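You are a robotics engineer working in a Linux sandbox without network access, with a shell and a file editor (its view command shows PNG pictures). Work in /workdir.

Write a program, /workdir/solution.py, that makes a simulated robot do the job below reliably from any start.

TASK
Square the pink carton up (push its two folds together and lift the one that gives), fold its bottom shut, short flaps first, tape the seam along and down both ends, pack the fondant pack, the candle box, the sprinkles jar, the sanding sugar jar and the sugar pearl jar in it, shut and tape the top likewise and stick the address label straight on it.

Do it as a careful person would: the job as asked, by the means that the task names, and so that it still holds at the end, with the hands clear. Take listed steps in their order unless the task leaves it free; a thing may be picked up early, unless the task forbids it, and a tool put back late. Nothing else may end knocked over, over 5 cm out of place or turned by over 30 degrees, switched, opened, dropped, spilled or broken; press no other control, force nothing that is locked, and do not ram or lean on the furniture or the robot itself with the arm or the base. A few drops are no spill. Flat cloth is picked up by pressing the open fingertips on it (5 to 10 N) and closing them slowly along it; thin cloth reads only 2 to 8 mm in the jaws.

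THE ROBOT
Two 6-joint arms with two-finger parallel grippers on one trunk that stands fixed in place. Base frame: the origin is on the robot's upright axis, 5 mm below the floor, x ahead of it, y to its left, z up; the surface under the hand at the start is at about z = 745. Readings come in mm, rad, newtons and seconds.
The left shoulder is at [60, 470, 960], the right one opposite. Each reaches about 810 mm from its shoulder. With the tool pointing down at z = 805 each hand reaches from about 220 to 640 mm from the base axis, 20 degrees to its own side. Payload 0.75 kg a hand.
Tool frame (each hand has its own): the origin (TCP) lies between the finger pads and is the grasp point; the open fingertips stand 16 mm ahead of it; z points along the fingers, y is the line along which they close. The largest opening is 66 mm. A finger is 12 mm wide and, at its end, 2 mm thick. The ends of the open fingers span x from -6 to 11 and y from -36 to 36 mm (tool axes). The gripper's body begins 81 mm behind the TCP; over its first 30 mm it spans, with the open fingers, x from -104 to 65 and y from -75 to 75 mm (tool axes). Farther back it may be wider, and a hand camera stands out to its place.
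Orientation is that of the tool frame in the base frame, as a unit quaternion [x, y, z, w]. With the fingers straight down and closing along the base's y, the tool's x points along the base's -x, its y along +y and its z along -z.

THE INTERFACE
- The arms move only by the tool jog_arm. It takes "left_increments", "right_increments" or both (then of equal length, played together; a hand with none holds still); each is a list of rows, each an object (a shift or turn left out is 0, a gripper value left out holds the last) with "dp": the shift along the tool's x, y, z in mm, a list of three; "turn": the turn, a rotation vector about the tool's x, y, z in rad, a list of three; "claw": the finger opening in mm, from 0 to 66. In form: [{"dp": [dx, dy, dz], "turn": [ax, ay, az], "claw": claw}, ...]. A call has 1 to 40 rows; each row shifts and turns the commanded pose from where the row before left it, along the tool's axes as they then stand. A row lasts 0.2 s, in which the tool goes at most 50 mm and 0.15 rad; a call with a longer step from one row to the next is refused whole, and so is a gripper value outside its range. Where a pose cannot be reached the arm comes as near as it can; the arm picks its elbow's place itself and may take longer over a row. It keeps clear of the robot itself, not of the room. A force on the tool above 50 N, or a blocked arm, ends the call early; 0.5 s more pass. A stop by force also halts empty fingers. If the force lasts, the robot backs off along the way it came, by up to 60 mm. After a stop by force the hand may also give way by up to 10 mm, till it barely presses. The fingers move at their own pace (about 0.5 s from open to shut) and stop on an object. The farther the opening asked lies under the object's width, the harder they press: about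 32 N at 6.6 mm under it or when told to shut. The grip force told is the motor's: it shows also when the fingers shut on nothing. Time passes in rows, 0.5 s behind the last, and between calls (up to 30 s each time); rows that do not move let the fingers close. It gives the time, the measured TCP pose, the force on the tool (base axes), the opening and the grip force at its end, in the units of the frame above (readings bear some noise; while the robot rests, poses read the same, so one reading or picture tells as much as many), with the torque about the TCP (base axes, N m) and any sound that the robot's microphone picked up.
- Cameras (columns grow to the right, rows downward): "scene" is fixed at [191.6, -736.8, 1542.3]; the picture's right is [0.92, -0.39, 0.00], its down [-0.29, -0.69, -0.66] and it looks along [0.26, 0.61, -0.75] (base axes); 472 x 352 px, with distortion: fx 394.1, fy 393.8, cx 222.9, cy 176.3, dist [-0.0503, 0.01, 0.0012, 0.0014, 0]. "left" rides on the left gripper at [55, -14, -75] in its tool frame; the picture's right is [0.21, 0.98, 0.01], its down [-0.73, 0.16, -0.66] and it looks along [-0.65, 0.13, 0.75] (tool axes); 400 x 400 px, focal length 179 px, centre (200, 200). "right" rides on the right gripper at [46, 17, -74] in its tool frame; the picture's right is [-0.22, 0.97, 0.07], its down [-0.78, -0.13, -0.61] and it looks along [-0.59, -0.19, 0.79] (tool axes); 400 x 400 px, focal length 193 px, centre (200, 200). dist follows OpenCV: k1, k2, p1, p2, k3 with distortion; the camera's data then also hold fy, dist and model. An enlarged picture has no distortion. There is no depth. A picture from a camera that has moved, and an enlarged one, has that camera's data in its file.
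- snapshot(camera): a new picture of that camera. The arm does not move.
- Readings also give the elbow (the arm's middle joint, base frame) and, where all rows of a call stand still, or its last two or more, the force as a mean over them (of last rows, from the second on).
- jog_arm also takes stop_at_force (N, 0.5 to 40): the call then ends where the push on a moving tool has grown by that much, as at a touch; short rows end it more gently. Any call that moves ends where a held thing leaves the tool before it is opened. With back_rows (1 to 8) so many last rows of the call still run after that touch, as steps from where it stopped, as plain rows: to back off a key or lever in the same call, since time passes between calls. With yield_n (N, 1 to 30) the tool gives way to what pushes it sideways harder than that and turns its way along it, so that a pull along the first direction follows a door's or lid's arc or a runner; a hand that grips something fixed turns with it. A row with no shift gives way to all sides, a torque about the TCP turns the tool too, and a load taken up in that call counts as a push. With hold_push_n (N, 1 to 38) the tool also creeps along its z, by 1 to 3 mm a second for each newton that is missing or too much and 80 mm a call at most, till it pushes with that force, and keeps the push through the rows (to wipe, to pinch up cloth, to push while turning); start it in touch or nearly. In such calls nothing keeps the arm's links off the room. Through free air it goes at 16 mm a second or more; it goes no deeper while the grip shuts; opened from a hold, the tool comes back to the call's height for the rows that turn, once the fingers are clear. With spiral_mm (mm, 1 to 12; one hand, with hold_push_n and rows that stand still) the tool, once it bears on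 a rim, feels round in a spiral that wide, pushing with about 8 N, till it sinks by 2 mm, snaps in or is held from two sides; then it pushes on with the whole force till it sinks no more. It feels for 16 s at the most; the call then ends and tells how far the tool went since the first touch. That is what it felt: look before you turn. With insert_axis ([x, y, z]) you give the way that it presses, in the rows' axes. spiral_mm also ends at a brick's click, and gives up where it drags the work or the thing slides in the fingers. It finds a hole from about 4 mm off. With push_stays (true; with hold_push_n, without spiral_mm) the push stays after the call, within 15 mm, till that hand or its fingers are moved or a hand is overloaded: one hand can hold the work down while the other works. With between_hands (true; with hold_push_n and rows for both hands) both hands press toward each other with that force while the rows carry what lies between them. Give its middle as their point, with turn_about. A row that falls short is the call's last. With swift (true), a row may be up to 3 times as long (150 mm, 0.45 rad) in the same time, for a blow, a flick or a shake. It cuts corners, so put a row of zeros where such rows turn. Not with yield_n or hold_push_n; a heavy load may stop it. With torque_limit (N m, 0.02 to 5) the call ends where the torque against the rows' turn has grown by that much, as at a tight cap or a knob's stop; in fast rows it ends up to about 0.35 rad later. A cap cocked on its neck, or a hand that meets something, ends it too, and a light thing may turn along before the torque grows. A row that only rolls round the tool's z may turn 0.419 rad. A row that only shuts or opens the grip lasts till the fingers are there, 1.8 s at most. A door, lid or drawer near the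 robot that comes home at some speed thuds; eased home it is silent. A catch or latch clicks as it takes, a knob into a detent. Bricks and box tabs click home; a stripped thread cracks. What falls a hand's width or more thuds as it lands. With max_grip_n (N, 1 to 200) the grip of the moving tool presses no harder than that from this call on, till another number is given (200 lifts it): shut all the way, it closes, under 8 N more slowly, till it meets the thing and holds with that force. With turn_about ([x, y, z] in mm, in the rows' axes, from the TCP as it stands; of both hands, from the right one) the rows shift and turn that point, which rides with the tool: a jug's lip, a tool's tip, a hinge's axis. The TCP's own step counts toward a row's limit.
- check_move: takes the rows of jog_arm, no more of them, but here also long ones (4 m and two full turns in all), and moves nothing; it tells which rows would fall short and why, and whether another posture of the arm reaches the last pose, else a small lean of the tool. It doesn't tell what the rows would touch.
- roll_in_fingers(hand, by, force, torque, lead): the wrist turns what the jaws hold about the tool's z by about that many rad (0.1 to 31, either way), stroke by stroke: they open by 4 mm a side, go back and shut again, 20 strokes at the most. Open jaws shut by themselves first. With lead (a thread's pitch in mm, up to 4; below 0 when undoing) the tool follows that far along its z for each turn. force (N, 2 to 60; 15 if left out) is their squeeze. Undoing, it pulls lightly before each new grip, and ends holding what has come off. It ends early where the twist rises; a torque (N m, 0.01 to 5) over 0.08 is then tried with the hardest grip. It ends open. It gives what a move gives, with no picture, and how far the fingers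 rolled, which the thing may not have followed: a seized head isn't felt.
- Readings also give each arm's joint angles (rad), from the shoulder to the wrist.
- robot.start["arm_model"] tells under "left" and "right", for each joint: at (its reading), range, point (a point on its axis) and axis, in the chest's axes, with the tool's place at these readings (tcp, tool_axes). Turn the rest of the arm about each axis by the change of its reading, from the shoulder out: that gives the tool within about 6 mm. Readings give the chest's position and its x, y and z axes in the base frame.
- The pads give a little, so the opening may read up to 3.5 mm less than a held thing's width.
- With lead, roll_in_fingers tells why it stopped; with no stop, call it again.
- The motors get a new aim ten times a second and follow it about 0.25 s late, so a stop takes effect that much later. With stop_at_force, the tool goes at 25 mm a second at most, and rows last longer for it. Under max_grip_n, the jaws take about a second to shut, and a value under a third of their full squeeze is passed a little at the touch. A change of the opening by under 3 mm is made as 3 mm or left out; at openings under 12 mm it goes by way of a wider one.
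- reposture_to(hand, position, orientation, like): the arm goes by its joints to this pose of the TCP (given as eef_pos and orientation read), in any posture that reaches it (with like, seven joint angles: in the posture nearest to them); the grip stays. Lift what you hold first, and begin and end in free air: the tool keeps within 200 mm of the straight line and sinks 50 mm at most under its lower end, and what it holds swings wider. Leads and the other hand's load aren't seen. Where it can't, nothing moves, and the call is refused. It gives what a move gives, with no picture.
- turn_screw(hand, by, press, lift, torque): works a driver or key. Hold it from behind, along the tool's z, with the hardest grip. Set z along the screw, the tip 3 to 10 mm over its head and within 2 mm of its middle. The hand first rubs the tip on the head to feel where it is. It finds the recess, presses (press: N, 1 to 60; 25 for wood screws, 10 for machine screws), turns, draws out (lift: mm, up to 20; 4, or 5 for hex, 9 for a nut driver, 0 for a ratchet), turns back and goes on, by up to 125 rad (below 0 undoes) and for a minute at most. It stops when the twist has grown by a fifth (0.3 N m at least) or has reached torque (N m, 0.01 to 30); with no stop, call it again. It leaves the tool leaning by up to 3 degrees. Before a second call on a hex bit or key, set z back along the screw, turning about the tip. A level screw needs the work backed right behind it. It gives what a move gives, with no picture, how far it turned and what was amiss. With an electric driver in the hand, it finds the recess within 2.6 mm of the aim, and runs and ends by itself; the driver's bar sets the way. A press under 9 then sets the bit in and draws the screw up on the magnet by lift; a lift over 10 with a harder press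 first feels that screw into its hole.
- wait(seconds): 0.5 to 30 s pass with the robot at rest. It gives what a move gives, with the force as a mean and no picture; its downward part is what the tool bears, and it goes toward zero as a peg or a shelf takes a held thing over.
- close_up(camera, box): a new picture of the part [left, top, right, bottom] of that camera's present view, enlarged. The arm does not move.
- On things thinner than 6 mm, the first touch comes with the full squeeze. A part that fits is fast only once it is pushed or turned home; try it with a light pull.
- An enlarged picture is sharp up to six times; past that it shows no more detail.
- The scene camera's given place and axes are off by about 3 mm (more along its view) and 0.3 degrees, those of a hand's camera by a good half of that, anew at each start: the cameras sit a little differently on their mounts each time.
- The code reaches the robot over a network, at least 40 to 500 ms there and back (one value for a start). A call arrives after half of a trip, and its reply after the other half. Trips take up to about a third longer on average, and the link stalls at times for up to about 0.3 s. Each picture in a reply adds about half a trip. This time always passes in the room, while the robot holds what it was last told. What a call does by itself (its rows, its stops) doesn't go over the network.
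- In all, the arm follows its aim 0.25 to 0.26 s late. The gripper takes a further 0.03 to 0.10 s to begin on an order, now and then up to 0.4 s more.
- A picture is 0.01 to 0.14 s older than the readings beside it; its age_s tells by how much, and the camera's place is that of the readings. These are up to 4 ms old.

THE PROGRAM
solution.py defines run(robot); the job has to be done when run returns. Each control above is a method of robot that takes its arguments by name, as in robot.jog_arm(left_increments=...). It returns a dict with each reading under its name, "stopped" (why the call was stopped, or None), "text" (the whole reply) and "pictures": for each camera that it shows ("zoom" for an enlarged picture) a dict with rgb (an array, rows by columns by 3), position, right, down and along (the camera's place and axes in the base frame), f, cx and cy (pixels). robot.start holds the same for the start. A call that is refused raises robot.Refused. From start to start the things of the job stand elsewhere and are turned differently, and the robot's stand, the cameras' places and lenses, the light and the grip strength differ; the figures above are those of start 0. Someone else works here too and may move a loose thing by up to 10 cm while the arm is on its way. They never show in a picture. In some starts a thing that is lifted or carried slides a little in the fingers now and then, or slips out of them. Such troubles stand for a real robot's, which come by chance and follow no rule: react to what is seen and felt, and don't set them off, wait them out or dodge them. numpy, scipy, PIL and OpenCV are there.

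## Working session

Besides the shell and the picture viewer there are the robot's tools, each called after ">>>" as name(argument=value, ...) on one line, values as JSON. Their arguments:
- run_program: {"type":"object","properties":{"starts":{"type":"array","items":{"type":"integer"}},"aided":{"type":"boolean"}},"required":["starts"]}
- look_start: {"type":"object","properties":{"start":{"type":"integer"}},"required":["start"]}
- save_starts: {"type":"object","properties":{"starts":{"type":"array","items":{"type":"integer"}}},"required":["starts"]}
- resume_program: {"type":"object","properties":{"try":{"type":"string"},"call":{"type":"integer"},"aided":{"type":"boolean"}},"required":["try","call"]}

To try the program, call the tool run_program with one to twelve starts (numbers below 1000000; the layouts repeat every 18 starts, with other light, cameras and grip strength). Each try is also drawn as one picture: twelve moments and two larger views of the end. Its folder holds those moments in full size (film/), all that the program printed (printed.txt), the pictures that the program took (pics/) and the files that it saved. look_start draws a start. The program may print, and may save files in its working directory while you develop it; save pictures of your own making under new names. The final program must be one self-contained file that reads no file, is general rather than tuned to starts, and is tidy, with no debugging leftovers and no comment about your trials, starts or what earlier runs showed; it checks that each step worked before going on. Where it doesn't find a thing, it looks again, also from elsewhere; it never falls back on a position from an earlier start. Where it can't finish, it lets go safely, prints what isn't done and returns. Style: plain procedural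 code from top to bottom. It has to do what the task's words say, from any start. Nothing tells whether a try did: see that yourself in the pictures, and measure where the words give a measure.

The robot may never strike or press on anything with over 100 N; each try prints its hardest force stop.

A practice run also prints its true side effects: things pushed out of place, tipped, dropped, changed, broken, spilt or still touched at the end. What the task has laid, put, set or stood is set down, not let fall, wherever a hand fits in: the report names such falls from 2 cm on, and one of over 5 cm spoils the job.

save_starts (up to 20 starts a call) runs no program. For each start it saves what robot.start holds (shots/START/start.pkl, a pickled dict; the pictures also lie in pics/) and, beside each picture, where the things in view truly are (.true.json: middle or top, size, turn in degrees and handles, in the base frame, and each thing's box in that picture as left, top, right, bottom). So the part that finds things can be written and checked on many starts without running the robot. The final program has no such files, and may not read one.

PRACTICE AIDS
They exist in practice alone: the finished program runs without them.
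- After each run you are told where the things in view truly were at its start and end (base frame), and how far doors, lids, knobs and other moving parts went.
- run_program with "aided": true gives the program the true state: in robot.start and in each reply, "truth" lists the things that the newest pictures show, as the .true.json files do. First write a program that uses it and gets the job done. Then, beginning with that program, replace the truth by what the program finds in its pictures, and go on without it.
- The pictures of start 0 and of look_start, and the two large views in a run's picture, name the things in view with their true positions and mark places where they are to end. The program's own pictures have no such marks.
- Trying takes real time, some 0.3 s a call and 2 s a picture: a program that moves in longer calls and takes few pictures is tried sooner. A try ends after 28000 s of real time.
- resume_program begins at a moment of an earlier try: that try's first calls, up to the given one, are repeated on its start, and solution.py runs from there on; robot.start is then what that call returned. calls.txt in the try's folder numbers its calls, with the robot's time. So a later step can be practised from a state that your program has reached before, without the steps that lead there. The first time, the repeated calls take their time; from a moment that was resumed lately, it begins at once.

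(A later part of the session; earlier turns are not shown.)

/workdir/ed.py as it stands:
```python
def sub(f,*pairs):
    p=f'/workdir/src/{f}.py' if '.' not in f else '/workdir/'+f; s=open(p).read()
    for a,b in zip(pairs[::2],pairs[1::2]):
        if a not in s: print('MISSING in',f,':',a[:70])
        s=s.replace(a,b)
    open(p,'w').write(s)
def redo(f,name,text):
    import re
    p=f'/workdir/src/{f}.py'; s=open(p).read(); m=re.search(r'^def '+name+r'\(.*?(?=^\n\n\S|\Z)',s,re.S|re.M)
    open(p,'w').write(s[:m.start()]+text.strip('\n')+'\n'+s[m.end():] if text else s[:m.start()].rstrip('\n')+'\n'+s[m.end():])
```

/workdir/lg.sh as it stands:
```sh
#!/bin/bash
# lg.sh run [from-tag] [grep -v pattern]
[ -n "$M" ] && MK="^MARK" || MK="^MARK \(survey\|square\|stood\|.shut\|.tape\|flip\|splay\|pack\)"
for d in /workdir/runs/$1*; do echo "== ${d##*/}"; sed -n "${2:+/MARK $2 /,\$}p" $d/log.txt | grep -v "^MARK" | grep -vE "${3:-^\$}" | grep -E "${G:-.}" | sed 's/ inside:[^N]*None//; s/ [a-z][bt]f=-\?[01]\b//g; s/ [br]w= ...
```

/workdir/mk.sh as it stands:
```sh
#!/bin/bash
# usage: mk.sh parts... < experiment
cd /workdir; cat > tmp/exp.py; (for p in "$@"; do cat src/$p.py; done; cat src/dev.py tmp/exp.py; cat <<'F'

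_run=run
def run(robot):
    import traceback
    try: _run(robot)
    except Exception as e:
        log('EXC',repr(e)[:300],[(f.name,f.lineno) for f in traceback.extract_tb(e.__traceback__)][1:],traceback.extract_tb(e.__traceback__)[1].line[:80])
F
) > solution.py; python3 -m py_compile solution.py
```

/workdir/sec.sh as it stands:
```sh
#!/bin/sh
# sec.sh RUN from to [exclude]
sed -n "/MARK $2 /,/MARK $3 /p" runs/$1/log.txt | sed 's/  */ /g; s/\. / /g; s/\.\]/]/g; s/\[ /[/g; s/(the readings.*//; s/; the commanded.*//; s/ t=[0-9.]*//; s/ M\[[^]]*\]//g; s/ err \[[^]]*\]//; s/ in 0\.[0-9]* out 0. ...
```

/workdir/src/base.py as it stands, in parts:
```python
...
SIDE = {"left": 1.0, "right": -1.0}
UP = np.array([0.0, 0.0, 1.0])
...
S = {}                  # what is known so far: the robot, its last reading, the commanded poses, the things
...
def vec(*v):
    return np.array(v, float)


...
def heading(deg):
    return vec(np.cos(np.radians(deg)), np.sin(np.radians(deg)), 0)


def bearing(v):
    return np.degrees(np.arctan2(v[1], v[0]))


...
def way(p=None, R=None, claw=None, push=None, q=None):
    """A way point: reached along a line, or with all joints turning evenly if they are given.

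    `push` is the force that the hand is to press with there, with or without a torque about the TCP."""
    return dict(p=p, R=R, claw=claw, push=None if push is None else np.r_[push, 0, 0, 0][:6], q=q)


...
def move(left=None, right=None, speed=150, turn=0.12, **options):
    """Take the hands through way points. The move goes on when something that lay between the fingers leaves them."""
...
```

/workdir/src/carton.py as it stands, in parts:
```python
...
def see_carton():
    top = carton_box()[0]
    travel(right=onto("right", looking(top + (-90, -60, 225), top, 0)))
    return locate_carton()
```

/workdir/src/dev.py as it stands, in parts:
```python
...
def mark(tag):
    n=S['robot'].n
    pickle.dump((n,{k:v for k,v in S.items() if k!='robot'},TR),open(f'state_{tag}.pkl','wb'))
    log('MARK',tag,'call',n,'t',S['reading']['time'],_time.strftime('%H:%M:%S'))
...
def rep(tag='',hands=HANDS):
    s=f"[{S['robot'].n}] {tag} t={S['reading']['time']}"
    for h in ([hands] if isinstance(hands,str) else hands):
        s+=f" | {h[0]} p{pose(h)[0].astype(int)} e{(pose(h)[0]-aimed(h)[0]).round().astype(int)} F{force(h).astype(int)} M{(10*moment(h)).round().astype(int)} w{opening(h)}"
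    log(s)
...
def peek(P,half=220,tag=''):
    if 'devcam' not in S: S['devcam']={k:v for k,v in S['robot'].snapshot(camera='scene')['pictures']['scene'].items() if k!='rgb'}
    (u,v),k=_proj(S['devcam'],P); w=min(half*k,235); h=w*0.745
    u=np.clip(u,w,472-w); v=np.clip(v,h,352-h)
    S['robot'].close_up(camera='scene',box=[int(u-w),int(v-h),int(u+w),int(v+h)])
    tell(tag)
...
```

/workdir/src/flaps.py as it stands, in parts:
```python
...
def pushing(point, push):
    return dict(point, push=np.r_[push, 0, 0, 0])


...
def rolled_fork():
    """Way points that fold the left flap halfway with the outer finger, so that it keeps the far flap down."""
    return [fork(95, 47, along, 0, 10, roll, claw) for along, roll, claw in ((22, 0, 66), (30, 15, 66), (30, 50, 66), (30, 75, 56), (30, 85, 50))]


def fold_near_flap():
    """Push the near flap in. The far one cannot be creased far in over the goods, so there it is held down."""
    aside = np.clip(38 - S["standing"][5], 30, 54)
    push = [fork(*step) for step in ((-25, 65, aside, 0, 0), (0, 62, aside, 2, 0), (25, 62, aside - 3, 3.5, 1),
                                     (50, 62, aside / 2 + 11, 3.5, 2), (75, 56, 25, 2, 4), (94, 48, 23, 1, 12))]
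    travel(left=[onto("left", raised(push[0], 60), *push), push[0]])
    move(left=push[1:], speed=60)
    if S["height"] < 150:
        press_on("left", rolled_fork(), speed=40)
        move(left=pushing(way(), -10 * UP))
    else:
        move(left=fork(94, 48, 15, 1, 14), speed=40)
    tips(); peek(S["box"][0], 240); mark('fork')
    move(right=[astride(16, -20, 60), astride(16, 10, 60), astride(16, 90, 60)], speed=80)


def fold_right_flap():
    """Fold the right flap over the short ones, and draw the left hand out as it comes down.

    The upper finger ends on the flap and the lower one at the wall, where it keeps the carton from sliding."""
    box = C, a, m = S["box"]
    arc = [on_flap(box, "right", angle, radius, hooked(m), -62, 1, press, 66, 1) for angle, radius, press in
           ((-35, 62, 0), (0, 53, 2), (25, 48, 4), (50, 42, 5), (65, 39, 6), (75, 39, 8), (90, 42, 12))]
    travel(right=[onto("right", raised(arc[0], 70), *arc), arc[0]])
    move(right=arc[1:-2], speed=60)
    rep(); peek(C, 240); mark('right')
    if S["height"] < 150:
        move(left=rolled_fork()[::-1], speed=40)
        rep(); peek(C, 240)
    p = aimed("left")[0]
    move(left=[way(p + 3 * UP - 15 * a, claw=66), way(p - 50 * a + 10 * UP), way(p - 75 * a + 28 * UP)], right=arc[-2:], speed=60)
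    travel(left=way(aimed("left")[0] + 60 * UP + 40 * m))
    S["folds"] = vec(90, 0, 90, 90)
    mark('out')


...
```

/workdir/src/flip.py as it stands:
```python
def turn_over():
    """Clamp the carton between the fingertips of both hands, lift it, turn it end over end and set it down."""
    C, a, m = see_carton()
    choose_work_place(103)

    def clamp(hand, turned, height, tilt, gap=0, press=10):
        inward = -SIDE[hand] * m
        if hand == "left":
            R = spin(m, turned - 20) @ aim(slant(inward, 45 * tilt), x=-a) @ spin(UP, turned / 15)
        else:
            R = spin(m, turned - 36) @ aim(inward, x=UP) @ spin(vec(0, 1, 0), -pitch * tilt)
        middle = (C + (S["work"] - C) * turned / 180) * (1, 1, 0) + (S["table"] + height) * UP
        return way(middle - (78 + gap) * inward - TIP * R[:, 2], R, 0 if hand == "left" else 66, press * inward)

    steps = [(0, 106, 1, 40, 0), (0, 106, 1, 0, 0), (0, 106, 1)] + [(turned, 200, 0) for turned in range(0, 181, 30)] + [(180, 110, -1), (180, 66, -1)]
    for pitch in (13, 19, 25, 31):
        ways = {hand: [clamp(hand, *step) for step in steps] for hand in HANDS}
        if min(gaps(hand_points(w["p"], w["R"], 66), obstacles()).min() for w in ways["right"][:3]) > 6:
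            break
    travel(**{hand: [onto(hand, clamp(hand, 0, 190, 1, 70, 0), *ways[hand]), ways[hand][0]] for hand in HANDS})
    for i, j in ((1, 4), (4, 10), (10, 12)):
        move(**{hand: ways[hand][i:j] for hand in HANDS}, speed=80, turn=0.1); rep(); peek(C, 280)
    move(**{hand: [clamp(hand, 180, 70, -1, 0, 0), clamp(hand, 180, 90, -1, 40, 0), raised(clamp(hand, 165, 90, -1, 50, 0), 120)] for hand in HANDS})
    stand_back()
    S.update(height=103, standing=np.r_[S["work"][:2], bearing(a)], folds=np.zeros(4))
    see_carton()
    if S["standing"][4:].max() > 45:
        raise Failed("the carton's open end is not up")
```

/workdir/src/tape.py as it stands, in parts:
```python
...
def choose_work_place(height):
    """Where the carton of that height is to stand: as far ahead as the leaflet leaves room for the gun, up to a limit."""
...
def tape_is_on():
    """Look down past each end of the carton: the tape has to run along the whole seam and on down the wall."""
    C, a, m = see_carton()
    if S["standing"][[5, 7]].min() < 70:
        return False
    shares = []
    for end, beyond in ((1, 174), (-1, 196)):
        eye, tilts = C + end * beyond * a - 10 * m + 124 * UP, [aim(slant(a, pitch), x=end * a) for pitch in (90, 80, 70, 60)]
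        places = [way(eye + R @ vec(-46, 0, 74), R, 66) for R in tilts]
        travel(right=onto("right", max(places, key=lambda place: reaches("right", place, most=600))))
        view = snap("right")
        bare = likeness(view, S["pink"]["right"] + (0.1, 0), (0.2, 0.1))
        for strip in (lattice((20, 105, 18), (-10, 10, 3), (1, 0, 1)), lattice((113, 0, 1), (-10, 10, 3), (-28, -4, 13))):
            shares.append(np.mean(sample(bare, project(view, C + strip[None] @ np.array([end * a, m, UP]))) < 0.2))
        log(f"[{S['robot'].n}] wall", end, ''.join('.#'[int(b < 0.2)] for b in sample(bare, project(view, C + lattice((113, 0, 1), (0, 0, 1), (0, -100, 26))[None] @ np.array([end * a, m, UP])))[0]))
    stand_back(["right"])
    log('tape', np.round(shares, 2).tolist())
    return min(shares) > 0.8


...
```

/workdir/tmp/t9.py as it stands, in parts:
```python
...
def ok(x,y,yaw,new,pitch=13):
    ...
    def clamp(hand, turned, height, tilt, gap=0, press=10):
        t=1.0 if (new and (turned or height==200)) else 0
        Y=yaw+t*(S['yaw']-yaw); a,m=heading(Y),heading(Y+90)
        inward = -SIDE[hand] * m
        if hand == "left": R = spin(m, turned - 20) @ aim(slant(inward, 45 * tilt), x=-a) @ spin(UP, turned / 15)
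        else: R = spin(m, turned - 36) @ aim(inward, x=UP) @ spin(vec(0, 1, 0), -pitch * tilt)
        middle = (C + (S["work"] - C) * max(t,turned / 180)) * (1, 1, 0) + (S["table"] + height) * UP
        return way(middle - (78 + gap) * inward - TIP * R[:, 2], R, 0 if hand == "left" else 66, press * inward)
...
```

```bash
cd /workdir && cat src/run.py src/carton.py src/room.py && cat tmp/whole.py && cat all.sh
```

```text
# ---------------------------------------------------------------- the job

def retreat():
    """Ease off, set down what is held where it was taken from, and draw both hands back."""
    name, holder, p, R = S["held"] or (None,) * 4
    for hand in HANDS:
        take_stock(hand)
        restate(hand)
    for hand in HANDS:
        here, axes = aimed(hand)
        claw = None if hand == holder else min(opening(hand) + 30, 66)
        back = here + 10 * UP - (0 if hand == holder else 20) * axes[:, 2]
        try:
            move(**{hand: [way(claw=claw), way(back), aloft(hand, back, axes, 280 + 150 * (hand == holder and name == "gun"))]}, speed=80)
        except Failed:
            restate(hand)
    stand_back([hand for hand in HANDS if hand != holder])
    if S.pop("gun fell", False):
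        recover_gun()
    elif name == "gun":
        return_gun()
    elif name:
        put(holder, name, [p], R, 240)
    stand_back()


def attempt(step, tries):
    """Do a step, anew after a mishap."""
    for left in reversed(range(tries)):
        try:
            return step()
        except Exception as why:
            log('RETRY', step.__name__, repr(why)[:200], where(why)); peek(vec(400, -165, 800), 330)
            if "work" in S:
                retreat()
            if not left:
                raise


# Each step, and how often it may be tried.
STEPS = (("finding the things", survey, 1), ("squaring the carton up", open_carton, 3), ("standing it on end", stand_on_end, 3),
         ("folding its bottom", shut_end, 4), ("taping its bottom", tape_end, 1), ("turning it over", turn_over, 1),
         ("opening its top", open_top, 3), ("packing the goods", pack, 3), ("folding its top", shut_end, 4),
         ("taping its top", tape_end, 1), ("sticking the label on", stick_label, 1))


def run(robot):
    S.update(robot=robot, reading=robot.start)
    for i, (_, step, tries) in enumerate(STEPS):
        try:
            attempt(step, tries)
        except Exception as why:
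            print(f"Stopped: {why}. Not done: {', '.join(name for name, _, _ in STEPS[i:])}.")
            return
    print("The carton is packed, taped and labelled.")


# ---------------------------------------------------------------- seeing the carton

FLAPS = ("near", "left", "far", "right")


def tube_faces(folds, corner=90, open_below=True):
    """The carton about its middle: x along the seam, z along the tube; the upper flaps are folded in as given."""
    side = 76.7 * heading(corner)
    corners = [vec(-111.7, 0, 0) - side, vec(-111.7, 0, 0) + side, vec(111.7, 0, 0) + side, vec(111.7, 0, 0) - side]
    faces = [] if open_below else [corners - 49 * UP]
    for i, fold in enumerate(folds):
        p, q, hinge = corners[i], corners[(i + 1) % 4], (48, 52)[i % 2] * UP
        along = unit(q - p)
        ray, low = 74 * spin(along, fold) @ UP, hinge + (73 if open_below else 1) * UP
        faces += [(p - low, q - low, q + hinge, p + hinge),
                  hinge + np.array([p + 4 * along, q - 4 * along, q - 4 * along + ray, p + 4 * along + ray])]
    return np.array(faces)


def lying_faces(x, y, yaw, corner):
    """The carton lying on a long wall, whose middle is at x, y."""
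    faces = tube_faces((0, 0, 0, 0), corner) + 78.2 * heading(corner)
    return faces @ np.array([heading(yaw), UP, heading(yaw + 90)]) + (x, y, S["table"])


def standing_faces(x, y, yaw, corner, *folds):
    return tube_faces(folds, corner, S["height"] > 150) @ spin(UP, yaw).T + (x, y, S["table"] + S["height"] - 50.5)


def match_carton(shape, first, spread):
    """Fit shape(numbers) to the pink in new pictures. Gives the numbers, and whether they fit well."""
    views, first, spread = [snap(camera) for camera in HANDS + ("scene",)], np.array(first, float), np.array(spread, float)
    maps = [pink(view, 0.05) for view in views]
    gains = [np.nan_to_num(shown - 0.4) / (covered(view, shape(*first)).sum() + 3000) for view, shown in zip(views, maps)]

    def overlap(numbers):
        faces = shape(*numbers)
        return sum(gain[covered(view, faces) > 0].sum() for view, gain in zip(views, gains))

    def scene(numbers):
        faces = shape(*numbers)
        return [(view, faces) for view in views]

    nudges = np.pad(lattice((-1, 1, 3), (-1, 1, 3), (-0.6, 0.6, 3)), ((0, 0), (0, len(first) - 3)))
    for steps in ((20, 12, 8, 5), (80, 50, 35, 20, 20, 12, 12, 8, 5)):
        numbers = first
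        for step in steps:
            numbers = max(numbers + step * nudges, key=overlap)
        for fold in np.eye(len(first))[4:]:
            numbers = numbers + fold * max(range(-130, 91, 10), key=lambda by: overlap(numbers + by * fold) - abs(by) / 8000 - (abs(numbers @ fold + by) > 95))
        numbers, doubt, agree = fit(scene, numbers, spread, maps, (8, 6, 4, 3, 2))
        inside, around = agreement(views, maps, shape(*numbers))
        carton_log(shape, numbers, views, inside, around, agree)
        if inside > 0.45 and around < 0.1:
            return numbers, True
    return numbers, False


def stand_back(hands=HANDS):
    """Take the hands up and aside, to where their cameras see the work place."""
    places = {"left": vec(330, 290 if S["carton blocks"] else 130, 290), "right": vec(260, -380, 300)}
    travel(**{hand: onto(hand, looking(places[hand] + S["table"] * UP, S["work"] + vec(0, -30, 60), 0)) for hand in hands})


def see_flat_carton():
    S["flat"], found = match_carton(lambda *numbers: flat_faces(*numbers, S["table"]), S["flat"], (12, 12, 5))
    if not found:
        raise Failed("the flat carton is not to be seen")


def carton_box():
    """The middle between the upper hinges of the standing carton, the way along its seam and the way to the left."""
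    x, y, yaw = S["standing"][:3]
    return vec(x, y, S["table"] + S["height"]), heading(yaw), heading(yaw + 90)


def locate_carton():
    S["standing"], found = match_carton(standing_faces, np.r_[S["standing"][:3], 90, S["folds"]], (12, 12, 5, 3, 5, 5, 5, 5))
    if not found:
        raise Failed("the carton does not stand as it should")
    return carton_box()


def see_carton():
    top = carton_box()[0]
    travel(right=onto("right", looking(top + (-90, -60, 225), top, 0)))
    return locate_carton()


# ---------------------------------------------------------------- room for the hands

def block(centre, axes, size, round=False):
    return dict(centre=np.array(centre, float), axes=axes, size=np.array(size, float), round=round)


PLATFORM = block((0, 0, 783), np.eye(3), (356, 1200, 100))      # that the arms stand on


def gaps(points, blocks):
    """The distance from each point to the nearest of the blocks, below zero inside one."""
    least = np.full(points.shape[:-1], 1000.0)
    for b in blocks:
        local = np.abs((points - b["centre"]) @ b["axes"])
        if b["round"]:
            local[..., 0], local[..., 1] = np.hypot(local[..., 0], local[..., 1]), 0
        out = local - b["size"] / 2
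        least = np.minimum(least, np.linalg.norm(np.maximum(out, 0), axis=-1) + np.minimum(out.max(-1), 0))
    return least


def lattice(*spans):
    return np.stack(np.meshgrid(*[np.linspace(*span) for span in spans]), -1).reshape(-1, len(spans))


def footprint(thing):
    ring = np.array([heading(deg) for deg in range(0, 360, 15)])
    ring = ring / (1 if thing["round"] else np.abs(ring).max(1)[:, None])
    return thing["centre"] + (np.vstack([ring, ring + UP]) * thing["size"] / 2) @ thing["axes"].T


FINGERS = lattice((-1, 1, 3), (-1, 1, 2), (0, 1, 7)).T
GRIPPER = np.vstack([lattice((-25, 25, 2), (-75, 75, 9), (-111, -81, 3)), lattice((40, 65, 2), (-30, 30, 4), (-100, -70, 3)),
                     lattice((-111, -60, 4), (-21, 21, 3), (-140, -96, 3)), lattice((-35, 35, 3), (-35, 35, 3), (-200, -120, 4))])


def hand_points(p, R, claw):
    u, v, t = FINGERS
    fingers = np.column_stack([u * (7 + 23 * t), v * (claw / 2 + 2 + 19 * np.minimum(1.8 * t, 1)), TIP - 97 * t])
    return p + np.vstack([fingers, GRIPPER]) @ R.T


def stretch(hand, p, R):
    return np.linalg.norm(p - HAND * R[:, 2] - vec(60, 470 * SIDE[hand], 960) - S["base"][hand])


def reaches(hand, *path, most=592):
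    """Whether the arm gets along a path with room in its joints, its elbow and its wrist never straight."""
    if max(stretch(hand, w["p"], w["R"]) for w in path) > most:
        return False
    try:
        steps = course(hand, *path)
    except Failed:
        return False
    return joint_room(steps) > 0.08 and steps[:, 4].min() > 0.2


def obstacles(but=None):
    return [b for name, b in S["things"].items() if name != but] + S["carton blocks"] + [PLATFORM]
def s_survey(): survey(); gauge()
DSTEPS=[('survey',s_survey,1),('square',open_carton,3),('stood',stand_on_end,3),('bshut',shut_end,4),('btape',tape_end,1),
 ('flip',turn_over,1),('splay',open_top,3),('pack',pack,3),('tshut',shut_end,4),('ttape',tape_end,1),('label',stick_label,1)]
def steps(first=None,last=None):
    N=[s[0] for s in DSTEPS]; S.setdefault('held',None); S.setdefault('astray',set())
    for k,f,n in DSTEPS[N.index(first) if first else 0:N.index(last)+1 if last else None]: S['step']=k; attempt(f,n); mark(k)
def tried(first=None,last=None):
    import traceback
    try: steps(first,last); log('END ok')
    except Exception as e:
        log('END',S['step'],repr(e)[:200],[(f.name,f.lineno) for f in traceback.extract_tb(e.__traceback__)][3:8]); peek(vec(400,-165,800),330)
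#!/bin/bash
(cat /workdir/tmp/whole.py; cat) | /workdir/mk.sh base room see survey things carton goods flaps open tape flip label run
```

```bash
cd /workdir && grep MARK runs/144_start65/log.txt | head -30; sh sec.sh 144_start65 stood bshut | cut -c1-220 | head -70
```

```text
MARK survey call 40 t 51.2 02:32:41
MARK square call 123 t 200.2 02:35:12
MARK stood call 136 t 222.3 02:35:36
MARK far call 156 t 260.5 02:36:20
MARK fork call 161 t 271.6 02:36:34
MARK right call 165 t 280.9 02:36:45
MARK out call 167 t 284.3 02:36:50
MARK bshut call 173 t 295.1 02:37:03
MARK pre call 203 t 333.8 02:38:04
MARK anchor call 237 t 361.5 02:38:52
MARK cut call 266 t 392.6 02:39:39
MARK btape call 278 t 427.1 02:40:07
MARK stood call 136 t 222.3 02:35:36
[140] carton [400 -241 -84 88 -0 2 0 -0] 88
[140] TRUE bbf=1 fbf=0 lbf=0 rbf=-0 bw=92 lw=88 rw=88 carton:[321 -245 861] y-85
[147] carton [415 -162 -15 88 -1 2 -1 -2] 88
[147] TRUE bbf=1 fbf=-1 lbf=0 rbf=-0 btf=0 bw=92 lw=88 rw=88 carton:[392 -234 861] y-15
 tips l[-112 13 45] F[10 -9 -0] r[64 -8 -22] F[-1 3 6]
[151] TRUE bbf=1 fbf=-1 lbf=1 rbf=115 rtf=0 bw=92 lw=88 rw=88 carton:[391 -235 861] y-14
 tips l[-113 13 45] F[10 -8 -1] r[113 -1 -42] F[-12 -12 0]
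[154] TRUE bbf=1 fbf=-1 lbf=0 rbf=159 rtf=0 bw=92 lw=88 rw=88 carton:[391 -234 861] y-13
 tips l[-113 13 45] F[10 -9 0] r[114 -3 -28] F[8 8 -2]
[156] TRUE bbf=1 fbf=-1 lbf=0 rbf=120 rtf=0 bw=92 lw=88 rw=88 carton:[392 -234 861] y-13
MARK far call 156 t 260.5 02:36:20
 tips l[-52 23 -7] F[-4 9 14] r[120 -8 -27] F[8 7 -2]
[161] TRUE bbf=1 fbf=-1 lbf=105 rbf=119 rtf=0 bw=93 lw=87 rw=87 carton:[393 -237 861] y-16
MARK fork call 161 t 271.6 02:36:34
[164] | l p[375 -82 911] e[22 11 -4] F[0 9 16] w65.5 | r p[343 -228 921] e[9 -7 1] F[0 -11 13] w65.9
[165] TRUE bbf=1 fbf=36 lbf=104 rbf=90 btf=6 ltf=-0 bw=92 lw=88 carton:[420 -213 861] y-7
MARK right call 165 t 280.9 02:36:45
MARK out call 167 t 284.3 02:36:50
[170] carton [403 -118 -8 90 90 1 71 90] 92
[170] TRUE bbf=1 fbf=89 lbf=90 rbf=90 ftf=-1 ltf=-0 bw=88 lw=92 carton:[420 -194 861] y4
[172] crease | l p[328 -77 927] e[9 4 0] F[3 -2 11] w0.0 | r p[340 -214 904] e[4 -1 -1] F[1 0 14] w65.9
MARK bshut call 173 t 295.1 02:37:03
```

```bash
cd /workdir && cat > tmp/e.py <<'EOF'
from ed import *
sub('flip','''    C, a, m = see_carton()
    choose_work_place(103)
''','''    C, seam, _ = see_carton()
    choose_work_place(103)
''','''        inward = -SIDE[hand] * m
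''','''        place, yaw = (C, bearing(seam)) if tilt > 0 else (S["work"], S["yaw"])
        a, m = heading(yaw), heading(yaw + 90)
        inward = -SIDE[hand] * m
''','''        middle = (C + (S["work"] - C) * turned / 180) * (1, 1, 0) + (S["table"] + height) * UP
''','''        middle = vec(*place[:2], S["table"] + height)
''','''np.r_[S["work"][:2], bearing(a)]''','''np.r_[S["work"][:2], S["yaw"]]''')
sub('flaps','''    move(right=arc[1:-2], speed=60)
    rep(); peek(C, 240); mark('right')
    if S["height"] < 150:
        move(left=rolled_fork()[::-1], speed=40)
        rep(); peek(C, 240)
''','''    if S["height"] < 150:
        move(right=arc[1:-2], speed=60)
        rep(); peek(C, 240); mark('right')
        move(left=rolled_fork()[::-1], speed=40)
    else:
        move(right=arc[1:-2], left=[pushing(way(), -back * m - 14 * UP) for back in (2, 3.5, 4, 3)], speed=60)      # the empty carton slides easily
    rep(); peek(C, 240)
''')
EOF
PYTHONPATH=. python3 tmp/e.py; grep -h "MARK stood" runs/144_start{65,71,63}/log.txt runs/*_start45/log.txt runs/*_start49/log.txt; ls -d runs/*_start45 runs/*_start49; grep -n "def dev_from" -A22 src/dev.py
```

```text
MARK stood call 136 t 222.3 02:35:36
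MARK stood call 119 t 214.2 02:36:03
MARK stood call 107 t 164.1 02:35:18
MARK stood call 104 t 177.3 01:44:50
MARK stood call 118 t 194.0 01:45:14
runs/142_start45
runs/142_start49
128:def dev_from(robot,run,tag):
129-    """resume whichever try of the run(s) matches robot.start"""
130-    import glob
131-    best=[]
132-    for f in glob.glob(f'/workdir/runs/{run}*/state_{tag}.pkl'): best.append(pickle.load(open(f,'rb')))
133-    def far(b):
134-        if 'left_eef_pos' in robot.start: return sum(np.abs(np.subtract(b[1]['reading'][h+'_eef_pos'],robot.start[h+'_eef_pos'])).sum() for h in HANDS)
135-        return 0
136-    if 'left_eef_pos' not in robot.start and len(best)>1: robot.start=robot.wait(seconds=.5); k=1
137-    else: k=0
138-    n,st,tr=min(best,key=far); TR.update(tr); S.update(st); S['robot']=Dev(robot,n+k); [t.setdefault('lying',False) for t in S['things'].values()]
139-    if 'left_eef_pos' in robot.start: S['reading']=robot.start
140-def tips():
141-    C,a,m=S['box']; log('   tips',*[f"{h[0]}{(np.array([a,m,UP])@(pose(h)[0]+pose(h)[1]@vec(0,(opening(h)/2+1)*(-1 if h=='left' else 1),16)-C)).round()} F{(np.array([a,m,UP])@force(h)).round()}" for h in HANDS])
142-def zoom(cam,P,half=40):
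143-    v=snap(cam); u,w=project(v,P); k=half*v['f']/((P-v['eye'])@v['axes'][:,2]); k=max(k,20); u,w=np.clip([u,w],k,399-k)
144-    S['robot'].close_up(camera=cam,box=[int(u-k),int(w-k),int(u+k),int(w+k)]); log('zoom',S['robot'].n)
145-def rp(box):
146-    C,a,m=box; Mz=pose('right')[1][:,2]@moment('right'); peek(C,240)
147-    if 'blue tape gun' in TR and 'gauge' in S: C1,a1,m1=frame(); _LOG.write('Mz %.2f moved %s'%(Mz,(np.array([a,m])@(C1+S['gauge']-C)).round())); gunrep(C1+S['gauge'],a1,m1)
148-def far_view(C=None):
149-    C,a,m=frame() if C is None else C; P=C+113*a-25*UP
150-    ws=[looking(C+s*a+k*m+z*UP,P,r) for s,k,z in ((200,-130,40),(180,-130,40),(160,-130,30),(150,-130,30)) for r in (0,30,-30,60,-60,90,-90)]
```

```bash
cd /workdir && echo "def run(robot): dev_begin(robot); tried()" | ./all.sh && python3 -c "import ast;ast.parse(open('solution.py').read())" && wc solution.py
```

```text
  2431  16200 124407 solution.py
```

>>> run_program(starts=[45,64,65,71], aided=true)

```text
start 45: the program ran to its end; ended at 1236 s after 757 calls; force stops 0; side effects: none; picture: runs/146_start45/film.png
truly, at the start (base frame, mm): pink carton middle [425.0, -63.0, 740.0], turned -88.0 degrees; fondant pack middle [375.0, 172.0, 755.0], turned -84.0 degrees; pink carton inside top [380.0, -64.0, 817.0], turned -88.0 degrees; candle box middle [498.0, 151.0, 751.0], turned 51.0 degrees; sprinkles jar middle [570.0, 39.0, 773.0], turned 97.0 degrees; sanding sugar jar middle [391.0, 340.0, 773.0], turned 51.0 degrees; sugar pearl jar middle [522.0, 279.0, 773.0], turned 36.0 degrees; address label middle [623.0, 199.0, 814.0], turned -99.0 degrees; pink carton left bottom flap middle [339.0, -31.0, 747.0], turned to 0.0 degrees (shut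 90.0, open 0.0); pink carton front bottom flap middle [336.0, -66.0, 740.0], turned to 0.0 degrees (shut 90.0, open 0.0); pink carton left wall middle [423.0, -28.0, 747.0], turned to 2.0 degrees (shut 90.0, open 0.0); pink carton back bottom flap middle [341.0, -216.0, 750.0], turned to 0.0 degrees (shut 90.0, open 0.0); pink carton left top flap middle [508.0, -25.0, 747.0], turned to 0.0 degrees (shut 90.0, open 0.0); pink carton back wall middle [430.0, -213.0, 750.0], turned to 178.0 degrees (shut 90.0, open 0.0); pink carton front top flap middle [513.0, -60.0, 740.0], turned to 0.0 degrees (shut 90.0, open 0.0); pink carton right bottom flap middle [346.0, -251.0, 743.0], turned to -0.0 degrees (shut 90.0, open 0.0)
truly, at the end (base frame, mm): pink carton middle [417.0, -234.0, 791.0], turned 165.0 degrees; address label middle [450.0, -148.0, 844.0], turned -105.0 degrees; pink carton front top flap middle [427.0, -197.0, 842.0], turned to 90.2 degrees (shut 90.0, open 0.0); pink carton right top flap middle [365.0, -140.0, 838.0], turned to 90.0 degrees (shut 90.0, open 0.0); pink carton back top flap middle [445.0, -122.0, 842.0], turned to 90.3 degrees (shut 90.0, open 0.0); pink carton back wall middle [456.0, -85.0, 791.0], turned to 90.8 degrees (shut 90.0, open 0.0); pink carton right wall middle [328.0, -130.0, 791.0], turned to 89.2 degrees (shut 90.0, open 0.0); pink carton left top flap middle [507.0, -179.0, 838.0], turned to 90.0 degrees (shut 90.0, open 0.0); pink carton right bottom flap middle [365.0, -140.0, 744.0], turned to 89.7 degrees (shut 90.0, open 0.0); label feeder middle [648.0, 195.0, 776.0], turned -100.0 degrees; pink carton left wall middle [544.0, -189.0, 791.0], turned to 89.2 degrees (shut 90.0, open 0.0); blue tape gun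 middle [561.0, -475.0, 768.0], turned -18.0 degrees
truly, parts that move: pink carton left bottom flap turns from 90 (shut) to 0 (open) degrees: 0 at the start, 0 to 105.3 on the way, 89.7 at the end; pink carton front bottom flap turns from 90 (shut) to 0 (open) degrees: 0 at the start, -1.3 to 90.3 on the way, 90 at the end; pink carton left wall turns from 90 (shut) to 0 (open) degrees: 2 at the start, 2 to 135 on the way, 89.2 at the end; pink carton back bottom flap turns from 90 (shut) to 0 (open) degrees: 0 at the start, -3.1 to 90.3 on the way, 90 at the end; pink carton left top flap turns from 90 (shut) to 0 (open) degrees: 0 at the start, -93 to 108 on the way, 90 at the end; pink carton back wall turns from 90 (shut) to 0 (open) degrees: 178 at the start, 45 to 178 on the way, 90.8 at the end; pink carton front top flap turns from 90 (shut) to 0 (open) degrees: 0 at the start, -101.1 to 90.3 on the way, 90.2 at the end; pink carton right bottom flap turns from 90 (shut) to 0 (open) degrees: -0 at the start, -0 to 156 on the way, 89.7 at the end

start 64: the program ran to its end; ended at 1713 s after 1118 calls; force stops 0; side effects: none; picture: runs/146_start64/film.png
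truly, at the start (base frame, mm): pink carton middle [330.0, -201.0, 743.0], turned -78.0 degrees; fondant pack middle [322.0, 197.0, 757.0], turned 49.0 degrees; pink carton inside top [287.0, -211.0, 819.0], turned -78.0 degrees; candle box middle [306.0, 61.0, 753.0], turned -154.0 degrees; sprinkles jar middle [407.0, -33.0, 778.0], turned 5.0 degrees; sanding sugar jar middle [307.0, -49.0, 778.0], turned -102.0 degrees; sugar pearl jar middle [388.0, 42.0, 778.0], turned 39.0 degrees; address label middle [443.0, 153.0, 816.0], turned -95.0 degrees; pink carton left wall middle [323.0, -167.0, 749.0], turned to 2.0 degrees (shut 90.0, open 0.0); pink carton left bottom flap middle [240.0, -185.0, 749.0], turned to 0.0 degrees (shut 90.0, open 0.0); pink carton left top flap middle [406.0, -149.0, 749.0], turned to 0.0 degrees (shut 90.0, open 0.0); pink carton front bottom flap middle [244.0, -220.0, 743.0], turned to 0.0 degrees (shut 90.0, open 0.0); label feeder middle [469.0, 150.0, 778.0], turned -95.0 degrees; pink carton front top flap middle [417.0, -182.0, 743.0], turned to 0.0 degrees (shut 90.0, open 0.0); pink carton back wall middle [362.0, -347.0, 752.0], turned to 178.0 degrees (shut 90.0, open 0.0); pink carton back bottom flap middle [276.0, -366.0, 752.0], turned to 0.0 degrees (shut 90.0, open 0.0)
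truly, at the end (base frame, mm): pink carton middle [340.0, -247.0, 793.0], turned 172.0 degrees; address label middle [353.0, -176.0, 846.0], turned -101.0 degrees; pink carton front top flap middle [345.0, -209.0, 844.0], turned to 90.1 degrees (shut 90.0, open 0.0); label feeder middle [469.0, 150.0, 778.0], turned -95.0 degrees; pink carton right top flap middle [279.0, -163.0, 840.0], turned to 89.9 degrees (shut 90.0, open 0.0); pink carton back top flap middle [360.0, -133.0, 844.0], turned to 90.2 degrees (shut 90.0, open 0.0); pink carton back wall middle [365.0, -96.0, 793.0], turned to 88.2 degrees (shut 90.0, open 0.0); pink carton left top flap middle [426.0, -180.0, 840.0], turned to 89.9 degrees (shut 90.0, open 0.0); pink carton right wall middle [242.0, -156.0, 793.0], turned to 91.8 degrees (shut 90.0, open 0.0); pink carton left wall middle [463.0, -186.0, 793.0], turned to 91.8 degrees (shut 90.0, open 0.0); blue tape gun middle [396.0, -627.0, 770.0], turned 55.0 degrees
truly, parts that move: pink carton left wall turns from 90 (shut) to 0 (open) degrees: 2 at the start, 2 to 135 on the way, 91.8 at the end; pink carton left bottom flap turns from 90 (shut) to 0 (open) degrees: 0 at the start, -0.6 to 104.8 on the way, 89.7 at the end; pink carton left top flap turns from 90 (shut) to 0 (open) degrees: 0 at the start, -94.5 to 103.5 on the way, 89.9 at the end; pink carton front bottom flap turns from 90 (shut) to 0 (open) degrees: 0 at the start, -1.4 to 90.3 on the way, 90 at the end; pink carton front top flap turns from 90 (shut) to 0 (open) degrees: 0 at the start, -98.7 to 90.3 on the way, 90.1 at the end; pink carton back wall turns from 90 (shut) to 0 (open) degrees: 178 at the start, 45 to 178 on the way, 88.2 at the end; pink carton back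 bottom flap turns from 90 (shut) to 0 (open) degrees: 0 at the start, -0.8 to 90.4 on the way, 90 at the end; pink carton right bottom flap turns from 90 (shut) to 0 (open) degrees: -0 at the start, -0 to 154.4 on the way, 89.7 at the end

start 65: the program ran to its end; ended at 1207 s after 775 calls; force stops 0; side effects: none; picture: runs/146_start65/film.png
truly, at the start (base frame, mm): pink carton middle [394.0, -224.0, 737.0], turned -74.0 degrees; fondant pack middle [418.0, 166.0, 751.0], turned -23.0 degrees; pink carton inside top [351.0, -236.0, 813.0], turned -74.0 degrees; candle box middle [319.0, -23.0, 747.0], turned -115.0 degrees; sprinkles jar middle [515.0, -62.0, 767.0], turned 27.0 degrees; sanding sugar jar middle [628.0, -68.0, 767.0], turned 148.0 degrees; sugar pearl jar middle [419.0, -7.0, 767.0], turned 147.0 degrees; address label middle [549.0, 87.0, 810.0], turned -110.0 degrees; pink carton back wall middle [435.0, -368.0, 746.0], turned to 178.0 degrees (shut 90.0, open 0.0); pink carton back bottom flap middle [350.0, -393.0, 746.0], turned to 0.0 degrees (shut 90.0, open 0.0); pink carton back top flap middle [521.0, -344.0, 746.0], turned to 0.0 degrees (shut 90.0, open 0.0); pink carton front bottom flap middle [308.0, -249.0, 737.0], turned to 0.0 degrees (shut 90.0, open 0.0); pink carton left wall middle [384.0, -190.0, 743.0], turned to 2.0 degrees (shut 90.0, open 0.0); pink carton left bottom flap middle [303.0, -214.0, 743.0], turned to 0.0 degrees (shut 90.0, open 0.0); pink carton front top flap middle [479.0, -200.0, 737.0], turned to 0.0 degrees (shut 90.0, open 0.0); pink carton left top flap middle [466.0, -167.0, 743.0], turned to 0.0 degrees (shut 90.0, open 0.0)
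truly, at the end (base frame, mm): pink carton middle [407.0, -247.0, 787.0], turned 165.0 degrees; address label middle [437.0, -143.0, 840.0], turned -104.0 degrees; pink carton front top flap middle [417.0, -210.0, 838.0], turned to 90.2 degrees (shut 90.0, open 0.0); pink carton right top flap middle [354.0, -153.0, 834.0], turned to 90.0 degrees (shut 90.0, open 0.0); pink carton back top flap middle [434.0, -134.0, 838.0], turned to 90.3 degrees (shut 90.0, open 0.0); pink carton right wall middle [317.0, -144.0, 787.0], turned to 89.1 degrees (shut 90.0, open 0.0); pink carton back wall middle [444.0, -97.0, 787.0], turned to 90.9 degrees (shut 90.0, open 0.0); label feeder middle [574.0, 78.0, 772.0], turned -110.0 degrees; pink carton left top flap middle [497.0, -191.0, 834.0], turned to 90.0 degrees (shut 90.0, open 0.0); pink carton left wall middle [534.0, -200.0, 787.0], turned to 89.1 degrees (shut 90.0, open 0.0)
truly, parts that move: pink carton back wall turns from 90 (shut) to 0 (open) degrees: 178 at the start, 45 to 178 on the way, 90.9 at the end; pink carton back bottom flap turns from 90 (shut) to 0 (open) degrees: 0 at the start, -2.9 to 90.3 on the way, 90 at the end; pink carton back top flap turns from 90 (shut) to 0 (open) degrees: 0 at the start, -113.4 to 90.3 on the way, 90.3 at the end; pink carton front bottom flap turns from 90 (shut) to 0 (open) degrees: 0 at the start, -0.6 to 90.3 on the way, 90 at the end; pink carton left wall turns from 90 (shut) to 0 (open) degrees: 2 at the start, 2 to 135 on the way, 89.1 at the end; pink carton left bottom flap turns from 90 (shut) to 0 (open) degrees: 0 at the start, 0 to 106.7 on the way, 89.7 at the end; pink carton front top flap turns from 90 (shut) to 0 (open) degrees: 0 at the start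, -101 to 90.3 on the way, 90.2 at the end; pink carton left top flap turns from 90 (shut) to 0 (open) degrees: 0 at the start, -91.9 to 110.5 on the way, 90 at the end

start 71: the program ran to its end; ended at 1395 s after 799 calls; force stops 0; side effects: none; picture: runs/146_start71/film.png
truly, at the start (base frame, mm): pink carton middle [375.0, -167.0, 735.0], turned -69.0 degrees; fondant pack middle [277.0, 55.0, 749.0], turned -88.0 degrees; pink carton inside top [333.0, -182.0, 812.0], turned -69.0 degrees; candle box middle [285.0, 232.0, 746.0], turned 36.0 degrees; sprinkles jar middle [388.0, 296.0, 767.0], turned -170.0 degrees; sanding sugar jar middle [401.0, 43.0, 767.0], turned 103.0 degrees; sugar pearl jar middle [505.0, 5.0, 767.0], turned -114.0 degrees; address label middle [545.0, 165.0, 808.0], turned -98.0 degrees; pink carton left wall middle [363.0, -134.0, 742.0], turned to 2.0 degrees (shut 90.0, open 0.0); pink carton left bottom flap middle [283.0, -164.0, 742.0], turned to 0.0 degrees (shut 90.0, open 0.0); pink carton front bottom flap middle [292.0, -198.0, 735.0], turned to 0.0 degrees (shut 90.0, open 0.0); pink carton left top flap middle [442.0, -104.0, 742.0], turned to 0.0 degrees (shut 90.0, open 0.0); pink carton front top flap middle [458.0, -135.0, 735.0], turned to 0.0 degrees (shut 90.0, open 0.0); pink carton back wall middle [428.0, -307.0, 744.0], turned to 178.0 degrees (shut 90.0, open 0.0); label feeder middle [570.0, 161.0, 771.0], turned -98.0 degrees; pink carton back bottom flap middle [345.0, -338.0, 744.0], turned to 0.0 degrees (shut 90.0, open 0.0)
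truly, at the end (base frame, mm): pink carton middle [411.0, -252.0, 786.0], turned 168.0 degrees; address label middle [444.0, -150.0, 838.0], turned -101.0 degrees; pink carton front top flap middle [419.0, -214.0, 836.0], turned to 90.2 degrees (shut 90.0, open 0.0); pink carton right top flap middle [356.0, -162.0, 832.0], turned to 90.0 degrees (shut 90.0, open 0.0); pink carton right wall middle [318.0, -153.0, 786.0], turned to 90.6 degrees (shut 90.0, open 0.0); pink carton back top flap middle [437.0, -139.0, 836.0], turned to 90.3 degrees (shut 90.0, open 0.0); pink carton back wall middle [445.0, -102.0, 786.0], turned to 89.4 degrees (shut 90.0, open 0.0); label feeder middle [570.0, 161.0, 771.0], turned -98.0 degrees; pink carton left top flap middle [500.0, -192.0, 832.0], turned to 90.0 degrees (shut 90.0, open 0.0); pink carton left wall middle [537.0, -200.0, 786.0], turned to 90.6 degrees (shut 90.0, open 0.0); blue tape gun middle [480.0, -573.0, 762.0], turned -29.0 degrees
truly, parts that move: pink carton left wall turns from 90 (shut) to 0 (open) degrees: 2 at the start, 2 to 135 on the way, 90.6 at the end; pink carton left bottom flap turns from 90 (shut) to 0 (open) degrees: 0 at the start, 0 to 105.3 on the way, 89.7 at the end; pink carton front bottom flap turns from 90 (shut) to 0 (open) degrees: 0 at the start, -1.4 to 90.3 on the way, 90 at the end; pink carton left top flap turns from 90 (shut) to 0 (open) degrees: 0 at the start, -93.5 to 109 on the way, 90 at the end; pink carton front top flap turns from 90 (shut) to 0 (open) degrees: 0 at the start, -101.4 to 90.3 on the way, 90.2 at the end; pink carton back wall turns from 90 (shut) to 0 (open) degrees: 178 at the start, 45 to 178 on the way, 89.4 at the end; pink carton back bottom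 flap turns from 90 (shut) to 0 (open) degrees: 0 at the start, -2.5 to 90.3 on the way, 90 at the end; pink carton back top flap turns from 90 (shut) to 0 (open) degrees: 0 at the start, -111.3 to 90.3 on the way, 90.3 at the end
```

```bash
cd /workdir && for k in 45 64 65 71; do echo "== $k"; grep -h "RETRY\|^END\|label at" runs/146_start$k/log.txt | cut -c1-250; sh sec.sh 146_start$k fork bshut | grep TRUE | head -4 | cut -c1-150; grep MARK runs/146_start$k/log.txt | awk '{printf "%s:%s ",$2,$4}'; echo; done; cat sum.sh
```

```text
== 45
label at [10. 15.] [ 74. 113.] 0.0
END ok
[137] TRUE bbf=-0 fbf=64 lbf=105 rbf=93 btf=-2 ltf=-0 bw=93 lw=87 carton:[418 -230 867] y-7
[142] TRUE bbf=-0 fbf=90 lbf=90 rbf=90 ftf=1 ltf=-0 bw=91 lw=89 carton:[413 -226 865] y-7
[607] TRUE bbf=90 fbf=90 rbf=90 btf=51 ftf=49 ltf=87 rtf=90 bw=91 rw=89 carton:[416 -234 791] y163
[609] TRUE bbf=90 fbf=90 rbf=90 btf=7 ftf=53 ltf=88 rtf=104 bw=91 rw=89 carton:[418 -236 791] y164
survey:40 square:95 stood:108 far:128 fork:133 out:139 bshut:145 pre:176 anchor:206 cut:240 btape:252 flip:270 splay:344 fondant:393 candle:435 red:476 blue:516 white:556 pack:557 far:597 fork:603 right:607 out:611 tshut:617 pre:651 anchor:682 cut:713 ttape:726 label:757 
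== 64
RETRY the right arm does not reach [  81. -128.  992.]
label at [ 1. -4.] [ 75. 113.] -3.12213134765625
END ok
[198] TRUE bbf=-1 fbf=64 lbf=105 rbf=87 btf=-4 ltf=-0 bw=92 lw=88 carton:[381 -250 867] y-13
[203] TRUE bbf=-1 fbf=90 lbf=90 rbf=90 ftf=5 ltf=-0 bw=88 lw=92 carton:[380 -246 867] y-12
[789] TRUE bbf=90 fbf=90 rbf=90 btf=49 ftf=56 ltf=88 rtf=99 bw=88 rw=92 carton:[339 -245 793] y170
[791] TRUE bbf=90 fbf=90 rbf=90 btf=7 ftf=58 ltf=86 rtf=103 bw=88 rw=92 carton:[339 -245 793] y171
survey:39 square:149 stood:162 far:189 fork:194 out:200 bshut:206 pre:237 anchor:268 cut:286 pre:328 anchor:361 cut:387 btape:400 flip:417 splay:475 fondant:537 candle:578 red:618 blue:714 white:753 pack:754 far:779 fork:785 right:789 out:793 tshut:799 pre:829 anchor:858 cut:880 pre:928 anchor:962 pre:1014 anchor:1048 cut:1074 ttape:1087 label:1118 
== 65
label at [ 4. 32.] [ 74. 112.] 0.0
END ok
[166] TRUE bbf=1 fbf=58 lbf=107 rbf=90 btf=-0 ltf=-0 bw=93 lw=87 carton:[402 -229 865] y-12
[171] TRUE bbf=1 fbf=90 lbf=90 rbf=90 ftf=-0 ltf=-0 bw=92 lw=88 carton:[403 -227 861] y-12
[630] TRUE bbf=90 fbf=90 rbf=90 btf=36 ftf=65 ltf=88 rtf=89 bw=91 rw=89 carton:[408 -248 787] y165
[632] TRUE bbf=90 fbf=90 rbf=90 btf=7 ftf=66 ltf=88 rtf=104 bw=91 rw=89 carton:[408 -248 787] y165
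survey:40 square:123 stood:137 far:157 fork:162 out:168 bshut:174 pre:204 anchor:231 cut:262 btape:274 flip:291 splay:360 fondant:411 candle:452 red:491 blue:538 white:578 pack:580 far:620 fork:626 right:630 out:634 tshut:640 pre:670 anchor:701 cut:730 ttape:743 label:775 
== 71
label at [11. 29.] [113.  75.] 1.2188751697540283
END ok
[149] TRUE bbf=1 fbf=59 lbf=105 rbf=101 btf=-2 ltf=-0 bw=93 lw=87 carton:[407 -232 862] y-14
[154] TRUE bbf=1 fbf=90 lbf=90 rbf=90 ftf=1 ltf=-0 bw=90 lw=90 carton:[410 -222 860] y-9
[654] TRUE bbf=90 fbf=90 rbf=90 btf=41 ftf=65 ltf=88 rtf=90 bw=89 rw=91 carton:[411 -253 786] y168
[656] TRUE bbf=90 fbf=90 rbf=90 btf=7 ftf=66 ltf=88 rtf=104 bw=89 rw=91 carton:[411 -253 786] y168
survey:40 square:107 stood:120 far:140 fork:145 out:151 bshut:157 pre:187 anchor:216 cut:246 btape:258 flip:275 splay:333 fondant:417 candle:499 red:539 blue:578 white:618 pack:619 far:644 fork:650 right:654 out:658 tshut:664 pre:697 anchor:729 cut:757 ttape:769 label:799 
G="END|EXC|RETRY|stopped|thud|tape \[.*0\.|label at|reach|refused" W=250 /workdir/lg.sh $1
```

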